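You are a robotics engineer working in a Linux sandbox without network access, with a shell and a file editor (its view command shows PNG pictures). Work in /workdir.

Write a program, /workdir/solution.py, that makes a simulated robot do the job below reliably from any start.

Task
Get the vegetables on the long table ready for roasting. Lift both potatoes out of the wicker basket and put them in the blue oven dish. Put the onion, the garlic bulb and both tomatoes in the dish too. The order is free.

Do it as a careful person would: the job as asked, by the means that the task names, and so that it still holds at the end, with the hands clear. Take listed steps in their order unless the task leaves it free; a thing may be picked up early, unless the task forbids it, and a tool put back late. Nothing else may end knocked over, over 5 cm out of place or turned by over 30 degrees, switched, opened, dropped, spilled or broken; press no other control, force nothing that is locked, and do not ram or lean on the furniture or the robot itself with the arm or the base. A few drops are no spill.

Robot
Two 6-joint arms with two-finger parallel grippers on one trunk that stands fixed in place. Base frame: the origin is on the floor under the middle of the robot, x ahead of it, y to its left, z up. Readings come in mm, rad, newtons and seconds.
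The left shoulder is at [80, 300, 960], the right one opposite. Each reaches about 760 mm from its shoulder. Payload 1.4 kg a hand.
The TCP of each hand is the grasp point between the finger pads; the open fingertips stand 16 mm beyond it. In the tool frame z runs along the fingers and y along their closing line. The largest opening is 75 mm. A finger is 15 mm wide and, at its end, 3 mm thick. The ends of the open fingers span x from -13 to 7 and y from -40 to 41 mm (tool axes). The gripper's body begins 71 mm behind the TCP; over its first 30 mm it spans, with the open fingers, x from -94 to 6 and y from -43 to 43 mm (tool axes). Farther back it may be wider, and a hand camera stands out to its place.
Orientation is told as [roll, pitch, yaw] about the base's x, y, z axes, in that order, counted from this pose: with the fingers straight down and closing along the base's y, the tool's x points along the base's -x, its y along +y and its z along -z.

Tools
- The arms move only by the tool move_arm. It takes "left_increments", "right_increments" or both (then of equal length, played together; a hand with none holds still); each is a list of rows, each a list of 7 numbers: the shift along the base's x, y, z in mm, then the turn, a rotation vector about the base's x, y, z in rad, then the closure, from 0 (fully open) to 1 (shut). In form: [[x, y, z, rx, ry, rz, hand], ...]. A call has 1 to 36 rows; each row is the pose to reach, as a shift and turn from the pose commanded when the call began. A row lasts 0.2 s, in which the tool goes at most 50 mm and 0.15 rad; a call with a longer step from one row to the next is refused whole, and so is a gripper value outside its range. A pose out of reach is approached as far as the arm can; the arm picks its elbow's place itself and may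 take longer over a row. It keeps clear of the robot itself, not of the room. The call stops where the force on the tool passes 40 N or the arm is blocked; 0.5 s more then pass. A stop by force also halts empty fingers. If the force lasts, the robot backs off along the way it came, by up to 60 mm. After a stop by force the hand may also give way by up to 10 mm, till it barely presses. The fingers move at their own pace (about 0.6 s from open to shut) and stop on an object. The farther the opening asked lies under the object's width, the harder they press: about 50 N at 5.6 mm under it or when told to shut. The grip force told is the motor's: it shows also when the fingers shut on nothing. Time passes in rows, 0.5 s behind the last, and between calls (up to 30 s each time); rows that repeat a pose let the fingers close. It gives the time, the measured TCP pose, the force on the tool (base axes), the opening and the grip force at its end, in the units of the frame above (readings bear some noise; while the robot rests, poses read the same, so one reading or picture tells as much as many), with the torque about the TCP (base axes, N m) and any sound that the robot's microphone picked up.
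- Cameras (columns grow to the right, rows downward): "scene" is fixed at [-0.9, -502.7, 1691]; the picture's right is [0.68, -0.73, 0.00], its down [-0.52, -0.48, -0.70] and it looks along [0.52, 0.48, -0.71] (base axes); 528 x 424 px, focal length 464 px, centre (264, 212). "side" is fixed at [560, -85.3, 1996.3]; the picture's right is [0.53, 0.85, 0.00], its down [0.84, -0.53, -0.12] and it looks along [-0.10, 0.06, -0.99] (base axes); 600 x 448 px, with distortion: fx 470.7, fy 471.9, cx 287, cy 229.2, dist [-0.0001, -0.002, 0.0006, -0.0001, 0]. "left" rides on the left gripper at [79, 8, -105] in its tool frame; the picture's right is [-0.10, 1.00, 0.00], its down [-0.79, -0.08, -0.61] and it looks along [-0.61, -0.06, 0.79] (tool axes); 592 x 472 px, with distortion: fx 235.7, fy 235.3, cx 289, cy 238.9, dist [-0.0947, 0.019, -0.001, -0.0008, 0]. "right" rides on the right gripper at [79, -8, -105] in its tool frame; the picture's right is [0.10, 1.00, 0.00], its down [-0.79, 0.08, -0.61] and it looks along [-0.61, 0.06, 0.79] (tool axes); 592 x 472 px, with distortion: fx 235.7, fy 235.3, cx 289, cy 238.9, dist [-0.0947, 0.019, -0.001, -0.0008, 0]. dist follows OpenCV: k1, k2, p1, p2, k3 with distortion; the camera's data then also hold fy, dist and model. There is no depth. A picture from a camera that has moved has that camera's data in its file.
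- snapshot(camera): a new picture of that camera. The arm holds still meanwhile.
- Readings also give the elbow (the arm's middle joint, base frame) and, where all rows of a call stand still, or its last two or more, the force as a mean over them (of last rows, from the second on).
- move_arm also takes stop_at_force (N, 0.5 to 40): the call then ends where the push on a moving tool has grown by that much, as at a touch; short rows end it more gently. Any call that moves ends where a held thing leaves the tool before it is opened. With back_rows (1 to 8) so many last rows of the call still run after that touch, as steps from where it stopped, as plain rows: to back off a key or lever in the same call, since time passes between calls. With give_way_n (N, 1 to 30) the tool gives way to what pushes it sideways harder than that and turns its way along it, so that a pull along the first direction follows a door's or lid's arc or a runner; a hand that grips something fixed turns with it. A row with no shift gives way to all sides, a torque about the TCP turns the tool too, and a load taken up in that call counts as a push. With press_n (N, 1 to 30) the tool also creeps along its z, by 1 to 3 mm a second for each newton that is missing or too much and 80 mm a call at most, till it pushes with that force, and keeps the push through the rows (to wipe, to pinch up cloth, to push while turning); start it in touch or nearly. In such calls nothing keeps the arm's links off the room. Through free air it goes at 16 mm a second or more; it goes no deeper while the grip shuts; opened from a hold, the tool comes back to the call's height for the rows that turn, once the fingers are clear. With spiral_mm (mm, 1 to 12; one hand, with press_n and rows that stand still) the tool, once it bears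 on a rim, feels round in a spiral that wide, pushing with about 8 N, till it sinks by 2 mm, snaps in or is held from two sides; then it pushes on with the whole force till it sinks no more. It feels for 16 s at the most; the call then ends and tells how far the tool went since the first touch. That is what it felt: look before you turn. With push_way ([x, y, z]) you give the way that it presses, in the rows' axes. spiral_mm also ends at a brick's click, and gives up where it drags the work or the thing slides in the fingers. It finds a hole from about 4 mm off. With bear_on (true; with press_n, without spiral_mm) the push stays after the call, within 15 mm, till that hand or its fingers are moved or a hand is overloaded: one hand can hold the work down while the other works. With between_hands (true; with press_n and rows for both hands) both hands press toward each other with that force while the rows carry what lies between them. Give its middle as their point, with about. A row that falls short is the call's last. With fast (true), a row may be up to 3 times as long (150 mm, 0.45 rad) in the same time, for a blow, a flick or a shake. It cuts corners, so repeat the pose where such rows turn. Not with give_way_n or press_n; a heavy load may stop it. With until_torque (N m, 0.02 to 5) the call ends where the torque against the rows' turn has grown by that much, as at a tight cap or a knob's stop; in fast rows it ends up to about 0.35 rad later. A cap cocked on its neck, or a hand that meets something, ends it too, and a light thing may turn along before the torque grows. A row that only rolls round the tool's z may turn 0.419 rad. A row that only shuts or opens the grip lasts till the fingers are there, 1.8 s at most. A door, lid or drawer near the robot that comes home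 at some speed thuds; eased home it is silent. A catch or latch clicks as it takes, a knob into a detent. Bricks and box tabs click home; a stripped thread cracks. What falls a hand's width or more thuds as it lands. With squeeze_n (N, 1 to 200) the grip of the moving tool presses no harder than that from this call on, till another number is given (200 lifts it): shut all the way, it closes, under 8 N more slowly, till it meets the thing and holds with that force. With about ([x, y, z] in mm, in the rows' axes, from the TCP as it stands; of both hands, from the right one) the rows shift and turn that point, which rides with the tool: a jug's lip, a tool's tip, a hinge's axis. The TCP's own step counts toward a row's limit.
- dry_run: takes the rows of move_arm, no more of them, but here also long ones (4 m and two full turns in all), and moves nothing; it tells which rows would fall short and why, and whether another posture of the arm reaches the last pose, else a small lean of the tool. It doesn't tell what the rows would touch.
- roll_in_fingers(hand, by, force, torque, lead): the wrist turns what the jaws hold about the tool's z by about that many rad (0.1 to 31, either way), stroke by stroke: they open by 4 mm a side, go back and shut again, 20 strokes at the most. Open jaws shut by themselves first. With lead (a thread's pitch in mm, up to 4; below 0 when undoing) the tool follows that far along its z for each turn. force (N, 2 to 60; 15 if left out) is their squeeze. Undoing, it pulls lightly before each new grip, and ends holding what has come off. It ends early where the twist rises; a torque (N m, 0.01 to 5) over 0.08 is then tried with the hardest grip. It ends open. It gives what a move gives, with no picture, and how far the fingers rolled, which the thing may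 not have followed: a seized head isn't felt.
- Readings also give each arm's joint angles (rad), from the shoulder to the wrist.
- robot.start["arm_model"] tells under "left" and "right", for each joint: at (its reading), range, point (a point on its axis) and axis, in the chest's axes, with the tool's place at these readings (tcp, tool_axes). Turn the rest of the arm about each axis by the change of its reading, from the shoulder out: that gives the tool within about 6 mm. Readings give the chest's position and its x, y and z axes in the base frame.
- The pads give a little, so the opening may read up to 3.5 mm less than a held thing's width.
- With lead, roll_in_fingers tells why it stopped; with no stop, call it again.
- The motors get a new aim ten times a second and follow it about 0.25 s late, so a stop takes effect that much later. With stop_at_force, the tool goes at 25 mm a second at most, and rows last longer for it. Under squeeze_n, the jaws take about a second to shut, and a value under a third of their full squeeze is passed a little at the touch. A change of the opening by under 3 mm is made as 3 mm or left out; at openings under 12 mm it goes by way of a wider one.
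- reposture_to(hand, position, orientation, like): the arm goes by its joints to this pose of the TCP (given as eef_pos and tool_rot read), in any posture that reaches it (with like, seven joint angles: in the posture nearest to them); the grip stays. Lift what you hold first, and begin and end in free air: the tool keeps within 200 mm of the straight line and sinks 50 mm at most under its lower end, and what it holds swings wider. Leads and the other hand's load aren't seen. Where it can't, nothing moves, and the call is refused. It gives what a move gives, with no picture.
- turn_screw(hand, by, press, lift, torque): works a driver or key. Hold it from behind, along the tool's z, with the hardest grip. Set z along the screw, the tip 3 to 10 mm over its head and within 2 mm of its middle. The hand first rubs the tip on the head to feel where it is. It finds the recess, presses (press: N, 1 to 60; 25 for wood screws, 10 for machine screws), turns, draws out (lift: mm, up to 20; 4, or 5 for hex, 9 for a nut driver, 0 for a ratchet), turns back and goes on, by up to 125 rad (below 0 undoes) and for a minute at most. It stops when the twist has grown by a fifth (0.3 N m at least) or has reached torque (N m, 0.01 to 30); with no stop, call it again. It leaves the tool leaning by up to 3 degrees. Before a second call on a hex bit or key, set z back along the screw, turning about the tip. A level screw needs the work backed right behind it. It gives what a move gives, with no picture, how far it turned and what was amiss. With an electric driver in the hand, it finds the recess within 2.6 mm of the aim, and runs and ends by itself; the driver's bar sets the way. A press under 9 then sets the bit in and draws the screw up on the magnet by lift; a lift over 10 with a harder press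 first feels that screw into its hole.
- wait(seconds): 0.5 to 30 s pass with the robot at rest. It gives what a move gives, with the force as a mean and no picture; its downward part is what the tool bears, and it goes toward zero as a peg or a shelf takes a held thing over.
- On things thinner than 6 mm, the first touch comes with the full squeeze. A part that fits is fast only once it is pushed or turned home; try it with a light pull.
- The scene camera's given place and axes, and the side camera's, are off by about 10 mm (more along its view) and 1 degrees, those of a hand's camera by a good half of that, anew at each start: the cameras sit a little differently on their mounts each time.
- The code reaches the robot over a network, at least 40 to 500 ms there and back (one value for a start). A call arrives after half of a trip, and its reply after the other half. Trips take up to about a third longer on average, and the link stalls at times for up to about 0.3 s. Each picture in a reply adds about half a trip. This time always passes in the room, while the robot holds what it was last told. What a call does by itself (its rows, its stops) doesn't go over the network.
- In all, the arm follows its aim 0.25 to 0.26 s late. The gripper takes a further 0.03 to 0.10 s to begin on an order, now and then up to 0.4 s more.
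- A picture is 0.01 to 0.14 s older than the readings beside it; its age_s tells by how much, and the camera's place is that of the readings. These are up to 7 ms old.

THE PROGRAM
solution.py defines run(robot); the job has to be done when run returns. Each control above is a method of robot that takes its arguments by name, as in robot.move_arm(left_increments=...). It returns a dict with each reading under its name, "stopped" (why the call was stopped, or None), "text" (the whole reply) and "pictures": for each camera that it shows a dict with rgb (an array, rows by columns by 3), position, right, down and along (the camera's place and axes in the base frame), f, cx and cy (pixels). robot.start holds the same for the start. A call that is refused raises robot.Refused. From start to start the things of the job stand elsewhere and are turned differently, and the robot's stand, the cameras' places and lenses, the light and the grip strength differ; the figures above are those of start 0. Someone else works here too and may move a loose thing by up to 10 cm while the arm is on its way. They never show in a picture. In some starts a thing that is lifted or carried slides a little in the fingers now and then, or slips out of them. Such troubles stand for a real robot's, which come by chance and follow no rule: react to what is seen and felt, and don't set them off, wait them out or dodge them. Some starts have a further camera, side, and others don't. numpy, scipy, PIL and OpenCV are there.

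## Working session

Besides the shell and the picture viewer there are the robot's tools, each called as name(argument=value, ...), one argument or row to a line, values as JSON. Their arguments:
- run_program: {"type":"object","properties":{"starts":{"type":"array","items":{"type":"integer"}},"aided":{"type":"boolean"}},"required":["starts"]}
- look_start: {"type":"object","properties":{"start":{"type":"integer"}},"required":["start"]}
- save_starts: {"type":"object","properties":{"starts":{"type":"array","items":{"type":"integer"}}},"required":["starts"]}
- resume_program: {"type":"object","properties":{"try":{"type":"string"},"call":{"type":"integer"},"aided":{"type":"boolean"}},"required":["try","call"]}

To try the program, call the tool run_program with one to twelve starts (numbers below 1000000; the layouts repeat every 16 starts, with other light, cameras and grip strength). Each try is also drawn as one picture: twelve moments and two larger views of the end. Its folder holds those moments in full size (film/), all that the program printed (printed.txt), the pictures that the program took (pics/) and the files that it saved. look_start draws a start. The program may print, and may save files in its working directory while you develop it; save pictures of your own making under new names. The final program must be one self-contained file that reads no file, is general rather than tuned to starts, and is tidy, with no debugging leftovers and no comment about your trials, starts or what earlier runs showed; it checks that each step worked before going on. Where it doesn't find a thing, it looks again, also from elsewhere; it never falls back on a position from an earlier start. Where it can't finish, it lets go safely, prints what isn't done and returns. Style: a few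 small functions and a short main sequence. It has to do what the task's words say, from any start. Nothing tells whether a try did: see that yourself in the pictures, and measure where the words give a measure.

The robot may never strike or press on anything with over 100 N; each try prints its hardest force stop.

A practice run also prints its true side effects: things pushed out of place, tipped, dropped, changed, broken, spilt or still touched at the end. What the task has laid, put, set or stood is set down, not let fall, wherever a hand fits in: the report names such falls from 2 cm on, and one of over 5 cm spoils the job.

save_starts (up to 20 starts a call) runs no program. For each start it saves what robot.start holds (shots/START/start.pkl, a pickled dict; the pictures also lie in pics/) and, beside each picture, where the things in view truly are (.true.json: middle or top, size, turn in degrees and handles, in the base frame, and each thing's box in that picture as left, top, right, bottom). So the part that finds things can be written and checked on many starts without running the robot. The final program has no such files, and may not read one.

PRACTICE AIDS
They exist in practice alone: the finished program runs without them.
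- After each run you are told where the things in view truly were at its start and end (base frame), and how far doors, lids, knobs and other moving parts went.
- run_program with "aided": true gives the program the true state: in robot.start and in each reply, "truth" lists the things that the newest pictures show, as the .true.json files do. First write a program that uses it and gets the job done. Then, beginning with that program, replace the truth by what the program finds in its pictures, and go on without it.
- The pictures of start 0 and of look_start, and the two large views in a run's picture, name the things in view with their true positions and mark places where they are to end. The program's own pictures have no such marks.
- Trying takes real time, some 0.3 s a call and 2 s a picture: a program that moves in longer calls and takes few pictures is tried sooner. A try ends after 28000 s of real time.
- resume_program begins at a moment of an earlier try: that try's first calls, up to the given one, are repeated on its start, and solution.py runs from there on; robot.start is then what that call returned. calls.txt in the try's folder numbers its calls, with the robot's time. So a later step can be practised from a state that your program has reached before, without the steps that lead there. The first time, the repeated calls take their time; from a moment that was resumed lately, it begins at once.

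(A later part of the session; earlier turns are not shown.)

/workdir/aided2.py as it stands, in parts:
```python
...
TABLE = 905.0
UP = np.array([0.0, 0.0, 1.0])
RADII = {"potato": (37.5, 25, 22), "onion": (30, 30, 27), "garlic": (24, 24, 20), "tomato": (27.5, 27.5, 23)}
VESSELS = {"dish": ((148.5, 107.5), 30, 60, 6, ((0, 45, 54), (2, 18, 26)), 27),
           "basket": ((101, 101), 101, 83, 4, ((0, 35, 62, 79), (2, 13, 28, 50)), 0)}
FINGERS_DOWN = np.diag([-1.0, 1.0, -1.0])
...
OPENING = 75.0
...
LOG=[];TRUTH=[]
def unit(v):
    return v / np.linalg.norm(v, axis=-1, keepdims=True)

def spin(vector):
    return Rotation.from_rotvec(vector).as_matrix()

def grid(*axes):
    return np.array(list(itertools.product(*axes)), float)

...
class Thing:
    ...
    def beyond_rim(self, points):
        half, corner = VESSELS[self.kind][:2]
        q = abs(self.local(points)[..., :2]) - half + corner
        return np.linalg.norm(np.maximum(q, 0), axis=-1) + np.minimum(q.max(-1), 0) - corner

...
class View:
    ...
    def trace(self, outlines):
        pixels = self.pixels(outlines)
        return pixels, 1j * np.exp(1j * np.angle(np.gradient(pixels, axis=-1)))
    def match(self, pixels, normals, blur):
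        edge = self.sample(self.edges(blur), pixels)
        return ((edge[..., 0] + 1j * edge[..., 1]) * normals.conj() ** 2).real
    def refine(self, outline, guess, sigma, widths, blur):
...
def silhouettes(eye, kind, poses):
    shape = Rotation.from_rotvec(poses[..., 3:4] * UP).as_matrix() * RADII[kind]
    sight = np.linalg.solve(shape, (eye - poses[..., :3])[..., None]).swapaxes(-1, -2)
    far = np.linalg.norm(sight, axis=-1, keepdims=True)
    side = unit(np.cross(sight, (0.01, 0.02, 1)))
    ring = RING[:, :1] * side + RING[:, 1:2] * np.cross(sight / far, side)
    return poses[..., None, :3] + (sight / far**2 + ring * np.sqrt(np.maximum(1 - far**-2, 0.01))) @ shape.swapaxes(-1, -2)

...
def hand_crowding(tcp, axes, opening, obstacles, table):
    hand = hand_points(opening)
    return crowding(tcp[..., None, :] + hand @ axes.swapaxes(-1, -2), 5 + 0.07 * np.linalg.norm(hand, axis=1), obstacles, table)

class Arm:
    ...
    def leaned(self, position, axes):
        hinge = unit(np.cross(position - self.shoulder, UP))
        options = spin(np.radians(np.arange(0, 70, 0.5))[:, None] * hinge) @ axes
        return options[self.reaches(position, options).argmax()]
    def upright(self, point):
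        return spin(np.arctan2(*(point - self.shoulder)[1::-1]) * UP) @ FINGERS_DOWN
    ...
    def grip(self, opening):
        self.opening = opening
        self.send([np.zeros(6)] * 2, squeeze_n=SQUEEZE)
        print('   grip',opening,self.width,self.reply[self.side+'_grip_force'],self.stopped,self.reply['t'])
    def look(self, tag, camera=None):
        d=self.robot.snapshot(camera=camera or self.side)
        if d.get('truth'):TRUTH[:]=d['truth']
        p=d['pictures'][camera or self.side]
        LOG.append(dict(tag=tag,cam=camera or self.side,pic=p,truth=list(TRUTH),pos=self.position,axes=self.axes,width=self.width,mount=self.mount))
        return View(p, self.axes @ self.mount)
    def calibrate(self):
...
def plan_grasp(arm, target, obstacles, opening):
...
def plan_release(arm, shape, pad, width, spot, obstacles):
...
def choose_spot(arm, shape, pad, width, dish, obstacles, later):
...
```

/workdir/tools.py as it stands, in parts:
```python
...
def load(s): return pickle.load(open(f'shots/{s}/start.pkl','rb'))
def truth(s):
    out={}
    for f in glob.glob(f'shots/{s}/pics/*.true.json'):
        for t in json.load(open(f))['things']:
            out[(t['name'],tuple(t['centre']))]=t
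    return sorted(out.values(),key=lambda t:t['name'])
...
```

```bash
cd /workdir; ls; ls runs; wc -l *.py; cat aided2.py
```

```text
aided1.py
aided2.py
base.py
pics
plan0.py
runs
shots
solution.py
start0
t1.py
t2.py
t3.py
t4.py
t5.py
tools.py
v
vis0.py
002_start0
003_start1
006_start0
  327 aided1.py
  321 aided2.py
   37 base.py
  132 plan0.py
  327 solution.py
   29 t1.py
   24 t2.py
   16 t3.py
   42 t4.py
   20 t5.py
   35 tools.py
   51 vis0.py
 1361 total
import itertools, pickle
from dataclasses import dataclass

import cv2
import numpy as np
from scipy.optimize import least_squares, minimize
from scipy.spatial.transform import Rotation
np.set_printoptions(precision=1,suppress=True,linewidth=200)

TABLE = 905.0
UP = np.array([0.0, 0.0, 1.0])
RADII = {"potato": (37.5, 25, 22), "onion": (30, 30, 27), "garlic": (24, 24, 20), "tomato": (27.5, 27.5, 23)}
VESSELS = {"dish": ((148.5, 107.5), 30, 60, 6, ((0, 45, 54), (2, 18, 26)), 27),
           "basket": ((101, 101), 101, 83, 4, ((0, 35, 62, 79), (2, 13, 28, 50)), 0)}
FINGERS_DOWN = np.diag([-1.0, 1.0, -1.0])
FINGER_OUTLINE = np.array([(3.7, 57, -36), (3.7, 44.1, -2.3), (3.7, 41.7, 13.7), (3.7, 37.5, 14), (-8.4, 37.5, 13.7), (-44.6, 37.5, -36)])
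OPENING = 75.0
SQUEEZE = 12
PAD = np.array([-5.0, 0.0, 1.0])
STANCES = np.array(list(itertools.product(range(5, 62, 2), range(-24, 25, 8), range(-72, 73, 12))), float)
RING = np.array([(np.cos(a), np.sin(a), 0) for a in np.arange(48) * np.pi / 24])
LOG=[];TRUTH=[]

def unit(v):
    return v / np.linalg.norm(v, axis=-1, keepdims=True)

def spin(vector):
    return Rotation.from_rotvec(vector).as_matrix()

def grid(*axes):
    return np.array(list(itertools.product(*axes)), float)

@dataclass(eq=False)
class Thing:
    kind: str
    centre: np.ndarray
    yaw: float = 0.0
    score: float = 0.0

    def local(self, points):
        return (points - self.centre) @ spin(self.yaw * UP)

    def beyond_rim(self, points):
        half, corner = VESSELS[self.kind][:2]
        q = abs(self.local(points)[..., :2]) - half + corner
        return np.linalg.norm(np.maximum(q, 0), axis=-1) + np.minimum(q.max(-1), 0) - corner

    def gap(self, points):
        local = self.local(points)
        if self.kind in RADII:
            return np.linalg.norm(local, axis=-1) * (1 - 1 / (1e-6+np.linalg.norm(local / RADII[self.kind], axis=-1)))
        half, _, height, floor, wall, handle = VESSELS[self.kind]
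        beyond, depth = self.beyond_rim(points), -local[..., 2]
        inside = np.minimum(-beyond - np.interp(depth, *wall), height - floor - depth + 3)
        outside = beyond - 3 - handle * (abs(local[..., 1]) < 0.65 * half[1])
        return np.maximum(np.maximum(inside, outside), -depth - 3)

class View:
    def __init__(self, picture, shift=0.0):
        self.picture, self.eye = picture, picture["position"] + shift
        self.axes = np.array([picture["right"], picture["down"], picture["along"]])
        self.fields = {}
    def edges(self, blur):
        if blur not in self.fields:
            log = np.log(cv2.GaussianBlur(self.picture["rgb"].astype(np.float32), (0, 0), blur) + 12)
            tone = log @ np.float32([[1/3, 2, 0], [1/3, -2, 1.5], [1/3, 0, -1.5]])
            slope = (cv2.Sobel(tone, -1, 1, 0) + 1j * cv2.Sobel(tone, -1, 0, 1)) * blur / 8
            power = (abs(slope) ** 2).sum(2)
            field = (slope**2).sum(2) / (power / 2 + cv2.GaussianBlur(power, (0, 0), 3 * blur) + 0.015**2)
            self.fields[blur] = np.dstack([field.real, field.imag]).astype(np.float32)
        return self.fields[blur]
    def pixels(self, points):
        x, y, z = np.moveaxis((points - self.eye) @ self.axes.T, -1, 0)
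        k1, k2, p1, p2, k3 = self.picture.get("dist", np.zeros(5))
        z = np.maximum(z, np.hypot(x, y) / 2.5)
        x, y = x / z, y / z
        r = x * x + y * y
        gain = 1 + r * (k1 + r * (k2 + r * k3))
        x, y = x * gain + 2 * p1 * x * y + p2 * (r + 2 * x * x), y * gain + 2 * p2 * x * y + p1 * (r + 2 * y * y)
        f = self.picture["f"]
        return self.picture["cx"] + f * x + 1j * (self.picture["cy"] + self.picture.get("fy", f) * y)
    def sample(self, image, pixels):
        flat = pixels.reshape(-1, pixels.shape[-1])
        parts = [cv2.remap(image, p.real.astype(np.float32), p.imag.astype(np.float32), cv2.INTER_LINEAR)
                 for p in np.array_split(flat, 1 + len(flat) // 30000)]
        return np.concatenate(parts).reshape(pixels.shape + image.shape[2:])
    def trace(self, outlines):
        pixels = self.pixels(outlines)
        return pixels, 1j * np.exp(1j * np.angle(np.gradient(pixels, axis=-1)))
    def match(self, pixels, normals, blur):
        edge = self.sample(self.edges(blur), pixels)
        return ((edge[..., 0] + 1j * edge[..., 1]) * normals.conj() ** 2).real
    def refine(self, outline, guess, sigma, widths, blur):
        pose = guess
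        for width in widths:
            pixels, normals = self.trace(outline(pose))
            steps = np.linspace(-width, width, 25)
            match = self.match(pixels[..., None] + normals[..., None] * steps, normals[..., None], blur) * np.exp(-(steps / width) ** 2 / 3)
            found, weight = pixels + normals * steps[match.argmax(-1)], np.clip(match.max(-1) - 0.2, 0, 1)
            def misfit(p):
                return np.r_[np.ravel(weight * ((self.pixels(outline(p)) - found) * normals.conj()).real * 3 / width), (p - guess) / sigma]
            pose = least_squares(misfit, pose, loss="soft_l1", x_scale=sigma).x
        return pose, match.max(-1).mean()

def silhouettes(eye, kind, poses):
    shape = Rotation.from_rotvec(poses[..., 3:4] * UP).as_matrix() * RADII[kind]
    sight = np.linalg.solve(shape, (eye - poses[..., :3])[..., None]).swapaxes(-1, -2)
    far = np.linalg.norm(sight, axis=-1, keepdims=True)
    side = unit(np.cross(sight, (0.01, 0.02, 1)))
    ring = RING[:, :1] * side + RING[:, 1:2] * np.cross(sight / far, side)
    return poses[..., None, :3] + (sight / far**2 + ring * np.sqrt(np.maximum(1 - far**-2, 0.01))) @ shape.swapaxes(-1, -2)

def polyline(corners, count):
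    length = np.r_[0, np.cumsum(np.linalg.norm(np.diff(corners, axis=0), axis=1))]
    return np.stack([np.interp(np.linspace(0, length[-1], count), length, c) for c in corners.T], -1)

def hand_points(opening):
    ribs = [polyline(np.array(rib, float), 11) for rib in (((6, 4, 16), (6, 8, 0), (6, 34, -64)), ((-10, 4, 16), (-20, 7, 0), (-55, 28, -64)))]
    finger = np.r_[ribs[0], ribs[1][::2], [(6, 0, 16)]] + (0, opening / 2, 0)
    stalk = polyline(np.array([(10, 0, -111.0), (70, 0, -111)]), 7)
    camera = polyline(np.array([(70, 0, -112.0), (87, 0, -97), (104, 0, -113)]), 5)
    return np.r_[finger, finger * (1, -1, 1), stalk, camera + (0, 20, 0), camera - (0, 20, 0)]

def crowding(points, margins, obstacles, table):
    gaps = [points[..., 2] - table + 2] + [thing.gap(points) + 4 * (thing.kind in RADII) for thing in obstacles]
    return sum(np.maximum(margins - gap, 0).max(-1) ** 2 for gap in gaps)

def hand_crowding(tcp, axes, opening, obstacles, table):
    hand = hand_points(opening)
    return crowding(tcp[..., None, :] + hand @ axes.swapaxes(-1, -2), 5 + 0.07 * np.linalg.norm(hand, axis=1), obstacles, table)

class Arm:
    def __init__(self, robot, side):
        self.robot, self.side, self.opening, self.mount = robot, side, OPENING, np.zeros(3)
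        self.shoulder = np.array([60.0, 300.0 if side == "left" else -300.0, 960.0])
        self.read(robot.start)
    def read(self, reply):
        self.reply=reply
        self.position = np.array(reply[f"{self.side}_eef_pos"], float)
        self.axes = Rotation.from_euler("xyz", reply[f"{self.side}_tool_rot"]).as_matrix() @ FINGERS_DOWN
        self.width, self.stopped = reply[f"{self.side}_grip_width"], reply["stopped"]
        if reply.get('truth'):TRUTH[:]=reply['truth']
    def reaches(self, position, axes, spare=0.0):
        wrist = position + axes @ np.array([-44.0, 0.0, -166.3]) - self.shoulder
        radius = np.linalg.norm(wrist[..., :2], axis=-1)
        lean = np.arctan2((axes[..., :2, 2] * wrist[..., :2]).sum(-1) / radius, -axes[..., 2, 2])
        out, up = radius - 20 - 74 * np.sin(lean), wrist[..., 2] + 74 * np.cos(lean)
        span = np.hypot(out, up)
        forearm = np.arctan2(out, up) + np.arccos(np.clip((span**2 + 252**2 - 264**2) / (2 * 252 * span), -1, 1))
        return (span < 511 - spare) & (lean + forearm > 1.43 + spare / 200)
    def leaned(self, position, axes):
        hinge = unit(np.cross(position - self.shoulder, UP))
        options = spin(np.radians(np.arange(0, 70, 0.5))[:, None] * hinge) @ axes
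        return options[self.reaches(position, options).argmax()]
    def upright(self, point):
        return spin(np.arctan2(*(point - self.shoulder)[1::-1]) * UP) @ FINGERS_DOWN
    def stances(self, point):
        return self.upright(point) @ FINGERS_DOWN @ Rotation.from_euler("YXZ", STANCES * (-1, 1, 1), degrees=True).as_matrix() @ FINGERS_DOWN
    def send(self, rows, **options):
        rows = [[*map(float, row), 1 - self.opening / OPENING] for row in rows]
        self.read(self.robot.move_arm(**{f"{self.side}_increments": rows}, **options))
    def move(self, position, axes=None, tolerance=6.0, pace=30.0):
        axes = self.leaned(position, self.axes if axes is None else axes)
        for i in range(4):
            shift, turn = position - self.position, Rotation.from_matrix(axes @ self.axes.T).as_rotvec()
            if np.linalg.norm(shift) < tolerance and np.linalg.norm(turn) < 0.04:
                break
            path = np.array([np.r_[u * shift, Rotation.from_matrix(self.leaned(self.position + u * shift, spin(u * turn) @ self.axes) @ self.axes.T).as_rotvec()]
                             for u in np.linspace(0, 1, 30)])
            path[0] = 0
            effort = np.r_[0, np.cumsum(np.linalg.norm(np.diff(path, axis=0) / np.repeat((pace, 0.1), 3), axis=1))]
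            marks = np.linspace(0, effort[-1], min(int(effort[-1]) + 2, 37))[1:]
            self.send(np.stack([np.interp(marks, effort, column) for column in path.T], -1))
            print('   move',i,position,'err',self.position-position,'F',self.reply[self.side+'_ft_force'],'w',self.width,self.stopped or '',[v for k,v in self.reply.items() if 'reach' in k] or '')
            if self.stopped:
                break
    def grip(self, opening):
        self.opening = opening
        self.send([np.zeros(6)] * 2, squeeze_n=SQUEEZE)
        print('   grip',opening,self.width,self.reply[self.side+'_grip_force'],self.stopped,self.reply['t'])
    def look(self, tag, camera=None):
        d=self.robot.snapshot(camera=camera or self.side)
        if d.get('truth'):TRUTH[:]=d['truth']
        p=d['pictures'][camera or self.side]
        LOG.append(dict(tag=tag,cam=camera or self.side,pic=p,truth=list(TRUTH),pos=self.position,axes=self.axes,width=self.width,mount=self.mount))
        return View(p, self.axes @ self.mount)
    def calibrate(self):
        view = self.look('calib')
        fingers = np.stack([polyline(FINGER_OUTLINE * (1, side, 1), 45) for side in (-1, 1)])
        def outline(shift):
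            return self.position + (fingers - shift[..., None, None, :]) @ self.axes.T
        shifts = grid(np.arange(-14, 15, 2), np.arange(-14, 15, 2), np.arange(-30, 31, 3)) @ view.axes @ self.axes
        best = shifts[view.match(*view.trace(outline(shifts)), 2).mean((1, 2)).argmax()]
        self.mount, score = view.refine(outline, best, np.full(3, 10.0), (4, 2.5), 1)
        print('mount', self.side, self.mount, score)

def awkwardness(axes):
    return 0.3 * STANCES[:, 0] + (STANCES[:, 1] / 8) ** 2 + (STANCES[:, 2] / 25) ** 2 + (axes[:, 2, 1] / 0.12) ** 2

def plan_grasp(arm, target, obstacles, opening):
    axes = arm.stances(target.centre)
    cost = awkwardness(axes) + 1e6 * ~arm.reaches(target.centre - axes @ PAD, axes, 4)
    if target.kind == "potato":
        cost += (axes[:, :, 1] @ spin(target.yaw * UP)[:, 0] / 0.05) ** 2
    keep = np.argsort(cost)[:300]
    axes, rise = axes[keep], np.array([0.0, 3.0, 6.0])[:, None]
    tcp = target.centre - axes @ PAD + rise[..., None] * UP
    cost = cost[keep] + rise**2 / 2 + sum(hand_crowding(tcp - back * axes[:, :, 2], axes, opening, obstacles, TABLE) for back in (0, 15, 35, 60)) / 2
    i, j = np.unravel_index(cost.argmin(), cost.shape)
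    plan_grasp.info=(STANCES[keep[j]],rise[i,0])
    return cost[i, j], axes[j], (target.centre - tcp[i, j]) @ axes[j]

def plan_release(arm, shape, pad, width, spot, obstacles):
    axes = arm.stances(spot)
    held = axes @ shape
    centre = spot + np.linalg.norm(held[:, 2], axis=1)[:, None] * UP
    tcp = centre - axes @ pad
    cost = awkwardness(axes) + 150 * (1 - unit(held[:, :, 2])[:, 2]) + 1e6 * ~arm.reaches(tcp, axes, 4)
    keep = np.argsort(cost)[:100]
    cost = cost[keep] + hand_crowding(tcp[keep], axes[keep], min(width + 12, OPENING), obstacles, spot[2])
    cost += crowding(centre[keep, None] + RING[::4] @ held[keep].swapaxes(1, 2), 11, obstacles, -np.inf)
    best = keep[cost.argmin()]
    plan_release.info=STANCES[best]
    return cost.min(), tcp[best], axes[best]

def choose_spot(arm, shape, pad, width, dish, obstacles, later):
    spots = dish.centre + grid(range(-96, 97, 16), range(-56, 57, 14), (-54,)) @ spin(dish.yaw * UP).T
    spots = spots[np.min([t.gap(spots + 24 * UP) for t in obstacles], 0) > 20]
    own = np.array([plan_release(arm, shape, pad, width, s, obstacles)[0] for s in spots])
    blocked = sum(np.maximum(45 - t.gap(spots + 24 * UP), 0) ** 2 / 4 for t in obstacles if t.kind in RADII)
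    stretch = lambda a: np.linalg.norm((spots - a.shoulder)[:, :2], axis=1)
    costs = np.array([own - 0.2 * stretch(arm)] + [own if a is arm else blocked + (np.maximum(stretch(a) - 520, 0) / 15) ** 2 for a in later])
    clash = np.maximum(80 - np.linalg.norm(spots[:, None] - spots, axis=-1), 0) ** 2 / 5
    plans = np.random.default_rng(0).integers(len(spots), size=(300, len(costs)))
    for i in list(range(len(costs))) * 4:
        plans[:, i] = (costs[i] + clash[np.delete(plans, i, 1)].sum(1)).argmin(1)
    total = costs[np.arange(len(costs)), plans].sum(1) + clash[plans[:, :, None], plans[:, None]].sum((1, 2)) / 2
    return spots[plans[total.argmin(), 0]]

def track(view, thing, span):
    offsets = grid(*[np.arange(-span, span + 1, 3)] * 2, np.arange(-span, span + 1, 8), (0,))
    w=unit(thing.centre-view.eye);u=unit(np.cross(w,UP))
    poses = np.r_[thing.centre, thing.yaw] + np.c_[offsets[:,:3]@[u,np.cross(w,u),w],offsets[:,3]]
    blur = max(1, round(400 / np.linalg.norm(thing.centre - view.eye)))
    best = poses[view.match(*view.trace(silhouettes(view.eye, thing.kind, poses)), blur).mean(-1).argmax()]
    pose, score = view.refine(lambda p: silhouettes(view.eye, thing.kind, p), best, np.array([15, 15, 15, 0.1]), (3 * blur, 2 * blur), max(1,blur//2))
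    print('  track', thing.kind, pose[:3], 'shift', pose[:3] - thing.centre, 'score %.2f' % score)
    thing.centre = pose[:3]

SEEN={}
def world():
    out=[]
    for t in TRUTH:
        k=[k for k in list(RADII)+list(VESSELS) if k in t['name']]
        if not k: continue
        k=k[0];c=np.array(t['centre'])
        if k in VESSELS:c[2]=TABLE+VESSELS[k][2]
        out.append(Thing(k,c,np.radians(t['yaw'])))
    return out

def run(robot):
    try: job(robot)
    finally: pickle.dump(LOG,open('log.pkl','wb'))

def job(robot):
    L,R=Arm(robot,'left'),Arm(robot,'right')
    for a in (L,R):
        a.move(np.r_[a.position[:2],1040],tolerance=15)
    def park(a):
        p=np.array([300,np.sign(a.shoulder[1])*480,1050.]);a.move(p,a.upright(p),tolerance=20)
    for a in (L,R):
        p=np.array([480,np.sign(a.shoulder[1])*300,1100.]);a.move(p,a.upright(p),tolerance=15);a.calibrate()
    for step in range(10):
        L.look('survey','scene');W=world();dish=[t for t in W if t.kind=='dish'][0]
        veg=[t for t in W if t.kind in RADII];contents=[t for t in veg if dish.beyond_rim(t.centre)<0]
        todo=[t for t in veg if t not in contents and t.centre[2]>900]
        if not todo:break
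        todo.sort(key=lambda t:(t.kind!='potato',t.centre[0]))
        near=lambda t:L if t.centre[1]>0 else R
        t=todo[0];arm=near(t);other=R if arm is L else L
        print('STEP',t.kind,t.centre,'todo',len(todo))
        park(other)
        opening=64 if t.kind=='potato' else OPENING
        for back in (120,50,0):
            for again in range(3):
                if back==120:axes=plan_grasp(arm,t,[o for o in W if o is not t],opening)
                arm.opening=opening
                arm.move(t.centre-axes@PAD-back*axes[:,2]+(20*UP if back==120 else 0),axes,tolerance=10 if back==120 else 3,pace=30 if back else 15)
                v=arm.look(f'pick{back} {t.kind}')
                now=min([o for o in world() if o.kind==t.kind]or[t],key=lambda o:np.linalg.norm(o.centre-t.centre))
                if np.linalg.norm(now.centre-t.centre)>28:
                    print('  MOVED',t.centre,now.centre,back);t.centre=now.centre;t.yaw=now.yaw;continue
                track(v,t,24 if back==120 else 12);print('     vs truth',t.centre-now.centre,'in tool',(t.centre-arm.position)@arm.axes)
                break
        arm.move(t.centre-axes@PAD,axes,tolerance=4,pace=15)
        arm.grip(0);arm.look('held '+t.kind)
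        shape=arm.axes.T@spin(t.yaw*UP)*RADII[t.kind]
        height=1045 if t.kind=='potato' else 1020
        ok=lambda:arm.width>25 and not arm.stopped
        if ok():arm.move(np.r_[arm.position[:2],height],tolerance=10)
        if ok():
            spot=choose_spot(dish,contents,[(o.kind,near(o).shoulder) for o in todo])
            tcp,axes=plan_release(arm,shape,spot,[dish]+contents)
            arm.move(np.r_[tcp[:2],height],axes)
        if ok():
            arm.look('hover '+t.kind)
            arm.move(tcp+12*UP,axes,pace=15,tolerance=4)
        if ok():
            if step%2:
                arm.send([np.zeros(6)]*10,press_n=2,push_way=[0,0,-1])
                print('   press',arm.position-tcp,arm.reply[arm.side+'_ft_force'],arm.stopped,[v for v in arm.reply['text'].split('\n') if 'press' in v or 'push' in v])
            else:
                for k in range(6):
                    arm.send([(0,0,-6,0,0,0)]*2);print('   down',arm.position-tcp,arm.reply[arm.side+'_ft_force'],arm.stopped)
            arm.look('down '+t.kind);print('   truth',[(o.kind,o.centre) for o in world() if o.kind==t.kind])
            arm.grip(min(arm.width+13,OPENING));print('   after',arm.position-tcp)
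            arm.move(arm.position-30*arm.axes[:,2]+15*UP,tolerance=15)
        else: print('LOST',arm.reply['text'])
        arm.move(np.r_[arm.position[:2],1060],tolerance=15);arm.grip(OPENING)
        arm.look('after '+t.kind)
    park(L);park(R);L.look('end','scene');L.look('end','side')
```

```bash
cd /workdir; cat tools.py t2.py t5.py
```

```text
import pickle,json,glob,os
import numpy as np, cv2
np.set_printoptions(precision=3,suppress=True,linewidth=200)
def load(s): return pickle.load(open(f'shots/{s}/start.pkl','rb'))
def truth(s):
    out={}
    for f in glob.glob(f'shots/{s}/pics/*.true.json'):
        for t in json.load(open(f))['things']:
            out[(t['name'],tuple(t['centre']))]=t
    return sorted(out.values(),key=lambda t:t['name'])
def sheet(ims,cols,path,scale=1):
    h=max(i.shape[0] for i in ims);w=max(i.shape[1] for i in ims)
    rows=(len(ims)+cols-1)//cols
    S=np.zeros((rows*h,cols*w,3),np.uint8)
    for k,i in enumerate(ims):
        S[k//cols*h:k//cols*h+i.shape[0],k%cols*w:k%cols*w+i.shape[1]]=i
    if scale!=1:S=cv2.resize(S,None,fx=scale,fy=scale,interpolation=cv2.INTER_AREA if scale<1 else cv2.INTER_CUBIC)
    cv2.imwrite(path,S[...,::-1])
def project(pic,P):
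    P=np.asarray(P,float)-pic['position']
    x,y,z=P@pic['right'],P@pic['down'],P@pic['along']
    x,y=x/z,y/z
    k1,k2,p1,p2,k3=pic.get('dist',np.zeros(5));r=x*x+y*y;g=1+k1*r+k2*r*r+k3*r**3
    x,y=x*g+2*p1*x*y+p2*(r+2*x*x),y*g+p1*(r+2*y*y)+2*p2*x*y
    return np.stack([pic['cx']+pic['f']*x,pic['cy']+pic.get('fy',pic['f'])*y],-1)
def patch(pic,c,half=130,n=200):
    c=np.array(c,float);w=c-pic['position'];w/=np.linalg.norm(w)
    u=np.cross(w,[0,0,1.]);u/=np.linalg.norm(u);v=np.cross(w,u)
    s=np.linspace(-half,half,n)
    uv=project(pic,c+s[None,:,None]*u+s[:,None,None]*v).astype(np.float32)
    return cv2.remap(pic['rgb'],uv[...,0],uv[...,1],cv2.INTER_CUBIC)
def chan(im):
    f=cv2.GaussianBlur(im.astype(np.float32),(0,0),1.2)+6
    l=np.log(f);g=lambda a,lo,hi:np.repeat(np.clip((a-lo)/(hi-lo)*255,0,255).astype(np.uint8)[...,None],3,2)
    return [im,g(l.mean(2),2,5.5),g(l[...,0]-l[...,1],0,1.2),g(l[...,1]-l[...,2],0,1.5)]
from tools import *
import aided2 as A
from aided2 import *
import time,sys
class Rb: pass
for s in map(int,sys.argv[1:]):
    rb=Rb();rb.start=load(s);L,R=Arm(rb,'left'),Arm(rb,'right')
    A.TRUTH[:]=truth(s);W=world();dish=[t for t in W if t.kind=='dish'][0]
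    print(s,dish.centre)
    veg=[t for t in W if t.kind in RADII];near=lambda t:L if t.centre[1]>0 else R
    while veg:
        t0=time.time()
        op=lambda t:62 if t.kind=='potato' else 75
        t=min(veg,key=lambda t:plan_grasp(near(t),t,[o for o in W if o is not t],op(t))[0]+1000*(t.kind=='potato'));veg.remove(t)
        arm=near(t);obs=[o for o in W if o is not t]
        c,ax,pad=plan_grasp(arm,t,obs,op(t));st=plan_grasp.info
        def gaps(P): return np.round([min(o.gap(P[a:b]).min() for o in obs if (o.kind in RADII)==k) for k in (0,1) for a,b in ((0,36),(36,99))])
        g=gaps(t.centre-ax@pad+hand_points(op(t))@ax.T)
        shape=ax.T@spin(t.yaw*UP)*RADII[t.kind];w=2*RADII[t.kind][1]-3
        spot=choose_spot(arm,shape,pad,w,dish,obs,[near(o) for o in veg])
        c2,tcp,ax2=plan_release(arm,shape,pad,w,spot,obs)
        g2=gaps(tcp+hand_points(w+12)@ax2.T)
        print('  %7s'%t.kind,st,'%.0f'%c,g,'->',(spot-dish.centre)[:2],plan_release.info,'%.0f'%c2,g2,'%.1fs'%(time.time()-t0))
        t.centre=tcp+ax2@pad;h=ax2@shape;t.yaw=np.arctan2(h[1,0],h[0,0])
from tools import *
import aided1 as A, sys
from aided1 import *
log=pickle.load(open(sys.argv[1]+'/log.pkl','rb'))
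ims=[]
for e in log:
    A.TRUTH[:]=e['truth'];W=A.world()
    if e['tag'].startswith('down'):
        H=hand_points(e['width']+3);P=e['pos']+H@e['axes'].T
        print(e['tag'],e['pos'],[(t.kind,t.centre) for t in W if t.kind=='dish' or np.linalg.norm(t.centre-e['pos'])<30])
        for t in W:
            g=t.gap(P)
            if g.min()<15:print('    ',t.kind,[(H[i],round(g[i],1)) for i in np.argsort(g)[:3]])
    if e['tag'].startswith(('pick','down')):
        v=View(e['pic'],e['axes']@e['mount']);im=(255*(e['pic']['rgb']/255.)**.7).astype(np.uint8)
        for t in W:
            if t.kind in RADII:
                for q in v.pixels(silhouettes(v.eye,t.kind,np.r_[t.centre,t.yaw])):cv2.circle(im,(int(q.real),int(q.imag)),1,(0,255,0),-1)
        im=im[70:350,110:470].copy();cv2.putText(im,e['tag'],(5,20),0,.6,(255,255,0),2);ims.append(im)
sheet(ims[:25],5,'v/a.png')
```

```bash
cd /workdir; grep -h -i "reach" runs/*/printed.txt | head -5; python3 -c "
from tools import *
s=load(0);m=s['arm_model']['left'];print(type(m));print([j['range'] for j in m['joints']] if 'joints' in m else m)
print(s.keys())
print(truth(0))
"; head -c 1500 runs/006_start0/printed.txt; ls runs/006_start0; du -sh runs/*; df -h . | tail -1
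```

```text
right hand out of reach, approached as far as the arm can: row 5 (row 5: joint 4 at its end (1 is at the shoulder); short by 21.0 mm and 0.0 rad)
dict_keys(['stopped', 'text', 't', 'left_eef_pos', 'left_tool_rot', 'left_ft_force', 'left_moment', 'left_grip_width', 'left_grip_force', 'left_joint angles', 'left_elbow', 'right_eef_pos', 'right_tool_rot', 'right_ft_force', 'right_moment', 'right_grip_width', 'right_grip_force', 'right_joint angles', 'right_elbow', 'right hand out of reach, approached as far as the arm can', "right joints allow a turn about the tool's z of", 'chest position', 'chest axes', 'truth', 'pictures'])
<class 'dict'>
{'at': [0.00541, 0.1398, 0.0, 2.06647, 0.93497, 1.57638, -0.00454], 'range': [[-2.58309, 3.01942], [-1.53589, 2.05949], [0.0, 0.0], [0.03491, 3.05433], [-1.53589, 1.53589], [0.03491, 3.10669], [-2.05949, 2.05949]], 'point': [[60.0, 300.0, -40.9], [80.0, 299.9, 0.0], [80.0, 299.9, 0.0], [116.8, 299.7, 261.4], [349.6, 298.4, 164.3], [389.1, 298.2, 90.3], [349.6, 298.6, 55.0]], 'axis': [[0.0, 0.0, -1.0], [0.0054, 1.0, 0.0], [0.0, 0.0, 0.0], [0.0054, 1.0, 0.0], [0.0054, 1.0, 0.0], [1.0, -0.0054, 0.0003], [-0.0003, -0.0057, 1.0]], 'slides': [False, False, False, False, False, False, False], 'tcp': [305.7, 299.8, -76.0], 'tool_axes': [[-1.0, 0.0099, -0.0003], [0.0099, 0.9999, 0.0057], [0.0003, 0.0057, -1.0]]}
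dict_keys(['stopped', 'text', 't', 'left_eef_pos', 'left_tool_rot', 'left_ft_force', 'left_moment', 'left_grip_width', 'left_grip_force', 'left_joint angles', 'left_elbow', 'right_eef_pos', 'right_tool_rot', 'right_ft_force', 'right_moment', 'right_grip_width', 'right_grip_force', 'right_joint angles', 'right_elbow', 'chest position', 'chest axes', 'pictures', 'arm_model'])
[{'name': 'fruit basket', 'centre': [610.0, -380.0, 948.0], 'size': [208.0, 203.0, 87.0], 'yaw': 180.0, 'tilt': 0, 'foot_top_z': [905.0, 992.0]}, {'name': 'garlic bulb', 'centre': [530.0, 170.0, 925.0], 'size': [49.0, 49.0, 40.0], 'yaw': 180.0, 'tilt': 0, 'foot_top_z': [905.0, 945.0], 'box': [165, 411, 201, 457]}, {'name': 'onion', 'centre': [650.0, 170.0, 932.0], 'size': [60.0, 61.0, 54.0], 'yaw': 180.0, 'tilt': 0, 'foot_top_z': [905.0, 959.0], 'box': [198, 434, 214, 467]}, {'name': 'oven dish', 'centre': [590.0, -80.0, 935.0], 'size': [350.0, 220.0, 60.0], 'yaw': -90.0, 'tilt': 0, 'foot_top_z': [905.0, 965.0], 'handles': [[590.0, 87.0, 961.0], [590.0, -247.0, 961.0]], 'box': [-25, 386, 164, 479]}, {'name': 'potato', 'centre': [608.0, -349.0, 933.0], 'size': [75.0, 50.0, 44.0], 'yaw': 176.0, 'tilt': 2, 'foot_top_z': [910.0, 956.0]}, {'name': 'potato', 'centre': [611.0, -412.0, 934.0], 'size': [76.0, 50.0, 44.0], 'yaw': 177.0, 'tilt': 6, 'foot_top_z': [909.0, 958.0]}, {'name': 'tomato', 'centre': [600.0, 396.0, 928.0], 'size': [55.0, 54.0, 46.0], 'yaw': -2.0, 'tilt': 0, 'foot_top_z': [905.0, 951.0], 'box': [367, 408, 411, 455]}, {'name': 'tomato', 'centre': [505.0, 245.0, 928.0], 'size': [55.0, 55.0, 46.0], 'yaw': -56.0, 'tilt': 0, 'foot_top_z': [905.0, 951.0]}]
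   move 0 [ 305.6  299.9 1040. ] err [ 0.4 -0.4 -3.8] F [-3.4, 0.8, -3.8] w 75.2  
   move 0 [ 305.4 -299.6 1040. ] err [ 0.2  0.9 -4.3] F [-1.3, -0.5, -2.9] w 75.2  
   move 0 [ 480.  300. 1100.] err [-1.8  0.   4.8] F [-9.1, 0.0, -8.1] w 75.2  
mount left [-7.5  5.1 -4.4] 0.8619516015915442
   move 0 [ 480. -300. 1100.] err [-2.8  0.4  4.8] F [-7.2, 0.1, -6.8] w 75.2  
mount right [ 5.4 -0.7 -3.8] 0.8395651608036627
STEP potato [ 608. -349.  933.] todo 6
   move 0 [ 300.  480. 1050.] err [ 4.4  0.5 -1.7] F [2.4, 1.4, 2.7] w 75.2  
  grasp plan [ 32.   8. -15.] 84.70314121595085
   move 0 [ 539.2 -358.5 1052.2] err [ 0.7 -0.4  4.6] F [0.5, 1.3, 2.4] w 64.0  
  track potato [ 594.5 -345.   928.1] shift [-13.5   4.   -4.9] score 0.70
     vs truth [-13.5   4.   -4.9] in tool [ 22.9  -5.4 138.5]
   move 0 [ 563.1 -348.   968.5] err [ 2.1 -2.   3.2] F [-1.4, -0.7, 1.5] w 64.0  
   move 1 [ 563.1 -348.   968.5] err [ 0.2 -0.3 -2.6] F [-6.2, 1.5, -0.8] w 64.0  
  track potato [ 586.1 -340.8  928.8] shift [-8.4  4.2  0.7] score 0.55
     vs truth [-21.9   8.2  -4.2] in tool [ 1.6  2.9 44. ]
   move 0 [ 581.5 -339.2  927.2] err [ 0.3 -8.1 27.2] F [-3.1, -1.2, 9.1] w 64.0  
   move 1 [ 581.5 -339.2  927.2] err [15.2 -2.3  4.9] F [-1.7, -1.7, 8.3] w 63.6  
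   move 2 [ 581.5 -339.2  927.2] err [14.6 -2.5  4.7] F [7.1, -1.9, 9.7] w 63.6  
   move 3 [ 581.5 -339.2  927.2] err [13.2 -2.   4. ] F [7.5, -3.1, 8.2] w 63.6  
  MOVED [ 586.1 -340.8  928.8] [ 617. -338.  933.] 0
   move 0 [ 612calls.txt
film
film.png
log.pkl
pics
printed.txt
solution.py
39M	runs/002_start0
24M	runs/003_start1
80M	runs/006_start0
/dev/vda        252G  1.9G   80G   3% /
```

```bash
cd /workdir; python3 - <<'EOF'
src=open('aided2.py').read()
head=src[:src.index('class Arm:')]
head=head.replace("""    shape = Rotation.from_rotvec(poses[..., 3:4] * UP).as_matrix() * RADII[kind]
""","""    shape = spin(poses[..., 3:4] * UP) * RADII[kind] * poses[..., 4, None, None]
""")
plan=src[src.index('def awkwardness'):src.index('def track(')]
plan=plan.replace("sum(hand_crowding(tcp - back * axes[:, :, 2], axes, opening, obstacles, TABLE) for back in (0, 15, 35, 60)) / 2","hand_crowding(tcp, axes, opening, obstacles, TABLE)")
arm='''
class Arm:
    def __init__(self, robot, side):
        self.robot, self.side, self.opening, self.mount = robot, side, OPENING, np.zeros(3)
        self.shoulder = np.array([60.0, 300.0 if side == "left" else -300.0, 960.0])
        self.read(robot.start)
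        self.aim, self.aim_axes = self.position, self.axes
    def read(self, reply):
        self.reply=reply
        self.position = np.array(reply[f"{self.side}_eef_pos"], float)
        self.axes = Rotation.from_euler("xyz", reply[f"{self.side}_tool_rot"]).as_matrix() @ FINGERS_DOWN
        self.width, self.stopped = reply[f"{self.side}_grip_width"], reply["stopped"]
        if reply.get('truth'):TRUTH[:]=reply['truth']
'''+src[src.index('    def reaches'):src.index('    def send')]+'''
    def send(self, rows, **options):
        reply = self.robot.move_arm(**{f"{self.side}_increments": [[*map(float, row), 1 - self.opening / OPENING] for row in rows]}, **options)
        self.read(reply)
        self.aim, self.aim_axes = self.aim + rows[-1][:3], spin(rows[-1][3:]) @ self.aim_axes
        if self.stopped or "out of reach" in reply["text"]:
            print('   !!',self.stopped,[(k,v) for k,v in reply.items() if 'reach' in k])
            self.aim, self.aim_axes = self.position, self.axes
    def glide(self, position, axes, pace):
        shift, turn = position - self.aim, turn_between(self.aim_axes, axes)
        path = np.array([np.zeros(6)] + [np.r_[u * shift, turn_between(self.aim_axes, self.leaned(self.aim + u * shift, spin(u * turn) @ self.aim_axes))]
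                         for u in np.linspace(0, 1, 30)[1:]])
        effort = np.r_[0, np.cumsum(np.linalg.norm(np.diff(path, axis=0) / np.repeat((pace, 0.1), 3), axis=1))]
        marks = np.linspace(0, effort[-1], min(int(effort[-1]) + 2, 37))[1:]
        self.send(np.stack([np.interp(marks, effort, column) for column in path.T], -1))
    def move(self, position, axes=None, tolerance=15.0, pace=30.0):
        axes = self.leaned(position, self.axes if axes is None else axes)
        for i in range(4):
            lag = np.clip(self.aim - self.position, -LAG, LAG) * (i > 0 or np.linalg.norm(position - self.position) < 40)
            twist = np.clip(turn_between(self.axes, self.aim_axes), -0.06, 0.06) * (i > 0)
            self.glide(position + lag, spin(twist) @ axes, pace)
            print('   move',i,position,'err',self.position-position,'lag',self.aim-self.position,'rot',np.degrees(turn_between(axes,self.axes)),'F',self.reply[self.side+'_ft_force'],'w',self.width,'t',self.reply['t'])
            if self.stopped:
                return False
            if np.linalg.norm(position - self.position) < tolerance:
                return True
        return False
'''+src[src.index('    def grip'):src.index('def awkwardness')]
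rest='''
LAG=np.array([10.,10,25])
def turn_between(first, second):
    return Rotation.from_matrix(second @ first.T).as_rotvec()

def visible(eye, points, vessels):
    seen = np.ones(points.shape[:-1], bool)
    for vessel in vessels:
        rise = np.clip((vessel.centre[2] - points[..., 2:]) / (eye[2] - points[..., 2:]), 0, 1)
        seen &= (vessel.beyond_rim(points) < 0) == (vessel.beyond_rim(points + rise * (eye - points)) < 0)
    return seen

def track(view, thing, span, vessels):
    z = 933 if thing.kind=='potato' else TABLE+RADII[thing.kind][2]
    poses = np.r_[thing.centre[:2], z, thing.yaw, 1] + grid(*[np.arange(-span, span + 1, 3)] * 2, (0,), (0,), (0,))
    blur = max(1, round(400 / np.linalg.norm(thing.centre - view.eye)))
    outlines=silhouettes(view.eye, thing.kind, poses)
    best = poses[(view.match(*view.trace(outlines), blur)*visible(view.eye,outlines,vessels)).mean(-1).argmax()]
    pose, score = view.refine(lambda p: silhouettes(view.eye, thing.kind, p), best, np.array([15, 15, 3, 0.05, 0.04]), (3 * blur, 2 * blur), max(1,blur//2))
    print('  track', thing.kind, pose[:3], 'scale %.2f'%pose[4], 'shift', pose[:3] - thing.centre, 'score %.2f' % score)
    thing.centre = pose[:3]

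def world():
    out=[]
    for t in TRUTH:
        k=[k for k in list(RADII)+list(VESSELS) if k in t['name']]
        if not k: continue
        k=k[0];c=np.array(t['centre'])
        if k in VESSELS:c[2]=TABLE+VESSELS[k][2]
        out.append(Thing(k,c,np.radians(t['yaw'])))
    return out

def run(robot):
    try: job(robot)
    finally:
        for e in LOG: e['pic']=dict(e['pic'],rgb=cv2.imencode('.png',e['pic']['rgb'])[1])
        pickle.dump(LOG,open('log.pkl','wb'))

def park(a):
    a.move(np.array([380,a.shoulder[1],1150.]),FINGERS_DOWN,25)

def now(t):
    return min([o for o in world() if o.kind==t.kind]or[t],key=lambda o:np.linalg.norm(o.centre-t.centre))

def pick(arm,t,W):
    opening=62 if t.kind=='potato' else OPENING
    obstacles=[o for o in W if o is not t];vessels=[o for o in W if o.kind in VESSELS]
    cost,axes,pad=plan_grasp(arm,t,obstacles,opening);print('  grasp',plan_grasp.info,'%.0f'%cost)
    arm.opening=opening
    for k,(off,tol) in enumerate(((60*UP-70*axes[:,2]+20*UP,15),(65*UP,5))):
        arm.move(t.centre-axes@pad+off,axes,tol)
        v=arm.look(f'pick{k} {t.kind}');n=now(t)
        if np.linalg.norm(n.centre-t.centre)>22:
            print('  MOVED',t.centre,n.centre,k);return
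        track(v,t,21 if k==0 else 12,vessels);print('     vs truth',t.centre-n.centre)
    arm.move(t.centre-axes@pad+65*UP,axes,4) if np.linalg.norm((t.centre-axes@pad-arm.position)[:2])>5 else 0
    ok=arm.move(t.centre-axes@pad,axes,4,15)
    v=arm.look(f'pick2 {t.kind}');n=now(t);print('  at grasp',ok,'truth in tool',(n.centre-arm.position)@arm.axes,'pad',pad)
    if np.linalg.norm(n.centre-t.centre)>25:
        print('  MOVED',t.centre,n.centre,2);return
    shape=arm.axes.T@spin(t.yaw*UP)*RADII[t.kind];pad=(t.centre-arm.position)@arm.axes
    arm.grip(0)
    if arm.width>25: return shape,pad
    print('  EMPTY')

def place(arm,t,shape,pad,W,later):
    height=1050 if t.kind=='potato' else 1025
    ok=lambda:arm.width>25 and not arm.stopped
    arm.move(np.r_[arm.position[:2],height],tolerance=12)
    if not ok():return
    arm.look('lifted '+t.kind);print('  held truth in tool',(now(Thing(t.kind,arm.position)).centre-arm.position)@arm.axes)
    dish=[o for o in W if o.kind=='dish'][0];obs=[o for o in W if o is not t]
    for again in range(2):
        spot=choose_spot(arm,shape,pad,arm.width+3,dish,obs,later)
        cost,tcp,axes=plan_release(arm,shape,pad,arm.width+3,spot,obs);print('  spot',spot-dish.centre,plan_release.info,'%.0f'%cost)
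        arm.move(np.r_[tcp[:2],height],axes,8)
        if not ok():return
        arm.look('hover '+t.kind);n=now(dish);print('  held truth in tool',(now(Thing(t.kind,arm.position)).centre-arm.position)@arm.axes)
        if np.linalg.norm(n.centre-dish.centre)<8:break
        print('  DISH MOVED',dish.centre,n.centre,np.degrees(n.yaw));arm.look('re','scene');W=world();dish=[o for o in W if o.kind=='dish'][0];obs=[o for o in W if np.linalg.norm(o.centre-arm.position)>35]
    arm.move(tcp+15*UP,axes,6,15)
    if not ok():return
    arm.move(tcp-2*UP,axes,4,8)
    arm.look('down '+t.kind);n=now(Thing(t.kind,arm.position));print('   down err',arm.position-tcp,'truth',n.centre,'vs spot',n.centre-spot,'dish',now(dish).centre-dish.centre)
    arm.grip(min(arm.width+14,OPENING))
    return n

def job(robot):
    L,R=Arm(robot,'left'),Arm(robot,'right')
    for a in (L,R):
        a.move(np.r_[a.position[:2],1040])
    for a in (L,R):
        a.move(np.array([480,a.shoulder[1],1100.]),FINGERS_DOWN);a.calibrate();park(a)
    near=lambda t:L if t.centre[1]>0 else R
    last=None
    for step in range(12):
        L.look('survey');R.look('survey');L.look('survey','scene');W=world()
        if step==0 or len(W)<8:
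            L.look('survey','side');W+=[o for o in world() if all(np.linalg.norm(o.centre-p.centre)>5 for p in W)]
        dish=[t for t in W if t.kind=='dish'][0]
        print('WORLD',[(o.kind,o.centre.round()[:3].tolist()) for o in W])
        if last:print('   rolled',now(last).centre-last.centre)
        todo=[t for t in W if t.kind in RADII and dish.beyond_rim(t.centre)>0 and t.centre[2]>900]
        if not todo:break
        t=min(todo,key=lambda t:plan_grasp(near(t),t,[o for o in W if o is not t],62 if t.kind=='potato' else 75)[0]+1000*(t.kind=='potato'))
        arm=near(t);print('STEP',t.kind,t.centre,'todo',len(todo))
        held=pick(arm,t,W)
        last=place(arm,t,*held,W,[near(o) for o in todo if o is not t]) if held else None
        if held and not last:print('LOST',arm.reply['text'])
        if not last:arm.grip(62 if t.kind=='potato' else OPENING)
        arm.move(np.r_[arm.position[:2],1050]);arm.opening=OPENING
        if last and step%2:
            p=arm.shoulder+400*unit((dish.centre-arm.shoulder)*(1,1,0))+160*UP
            arm.move(p,arm.upright(p),25);arm.look('dish')
        park(arm)
'''
open('aided3.py','w').write(head+arm+plan+rest)
EOF
cp aided3.py solution.py; python3 -c "import aided3"
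```

```text
(no output)
```

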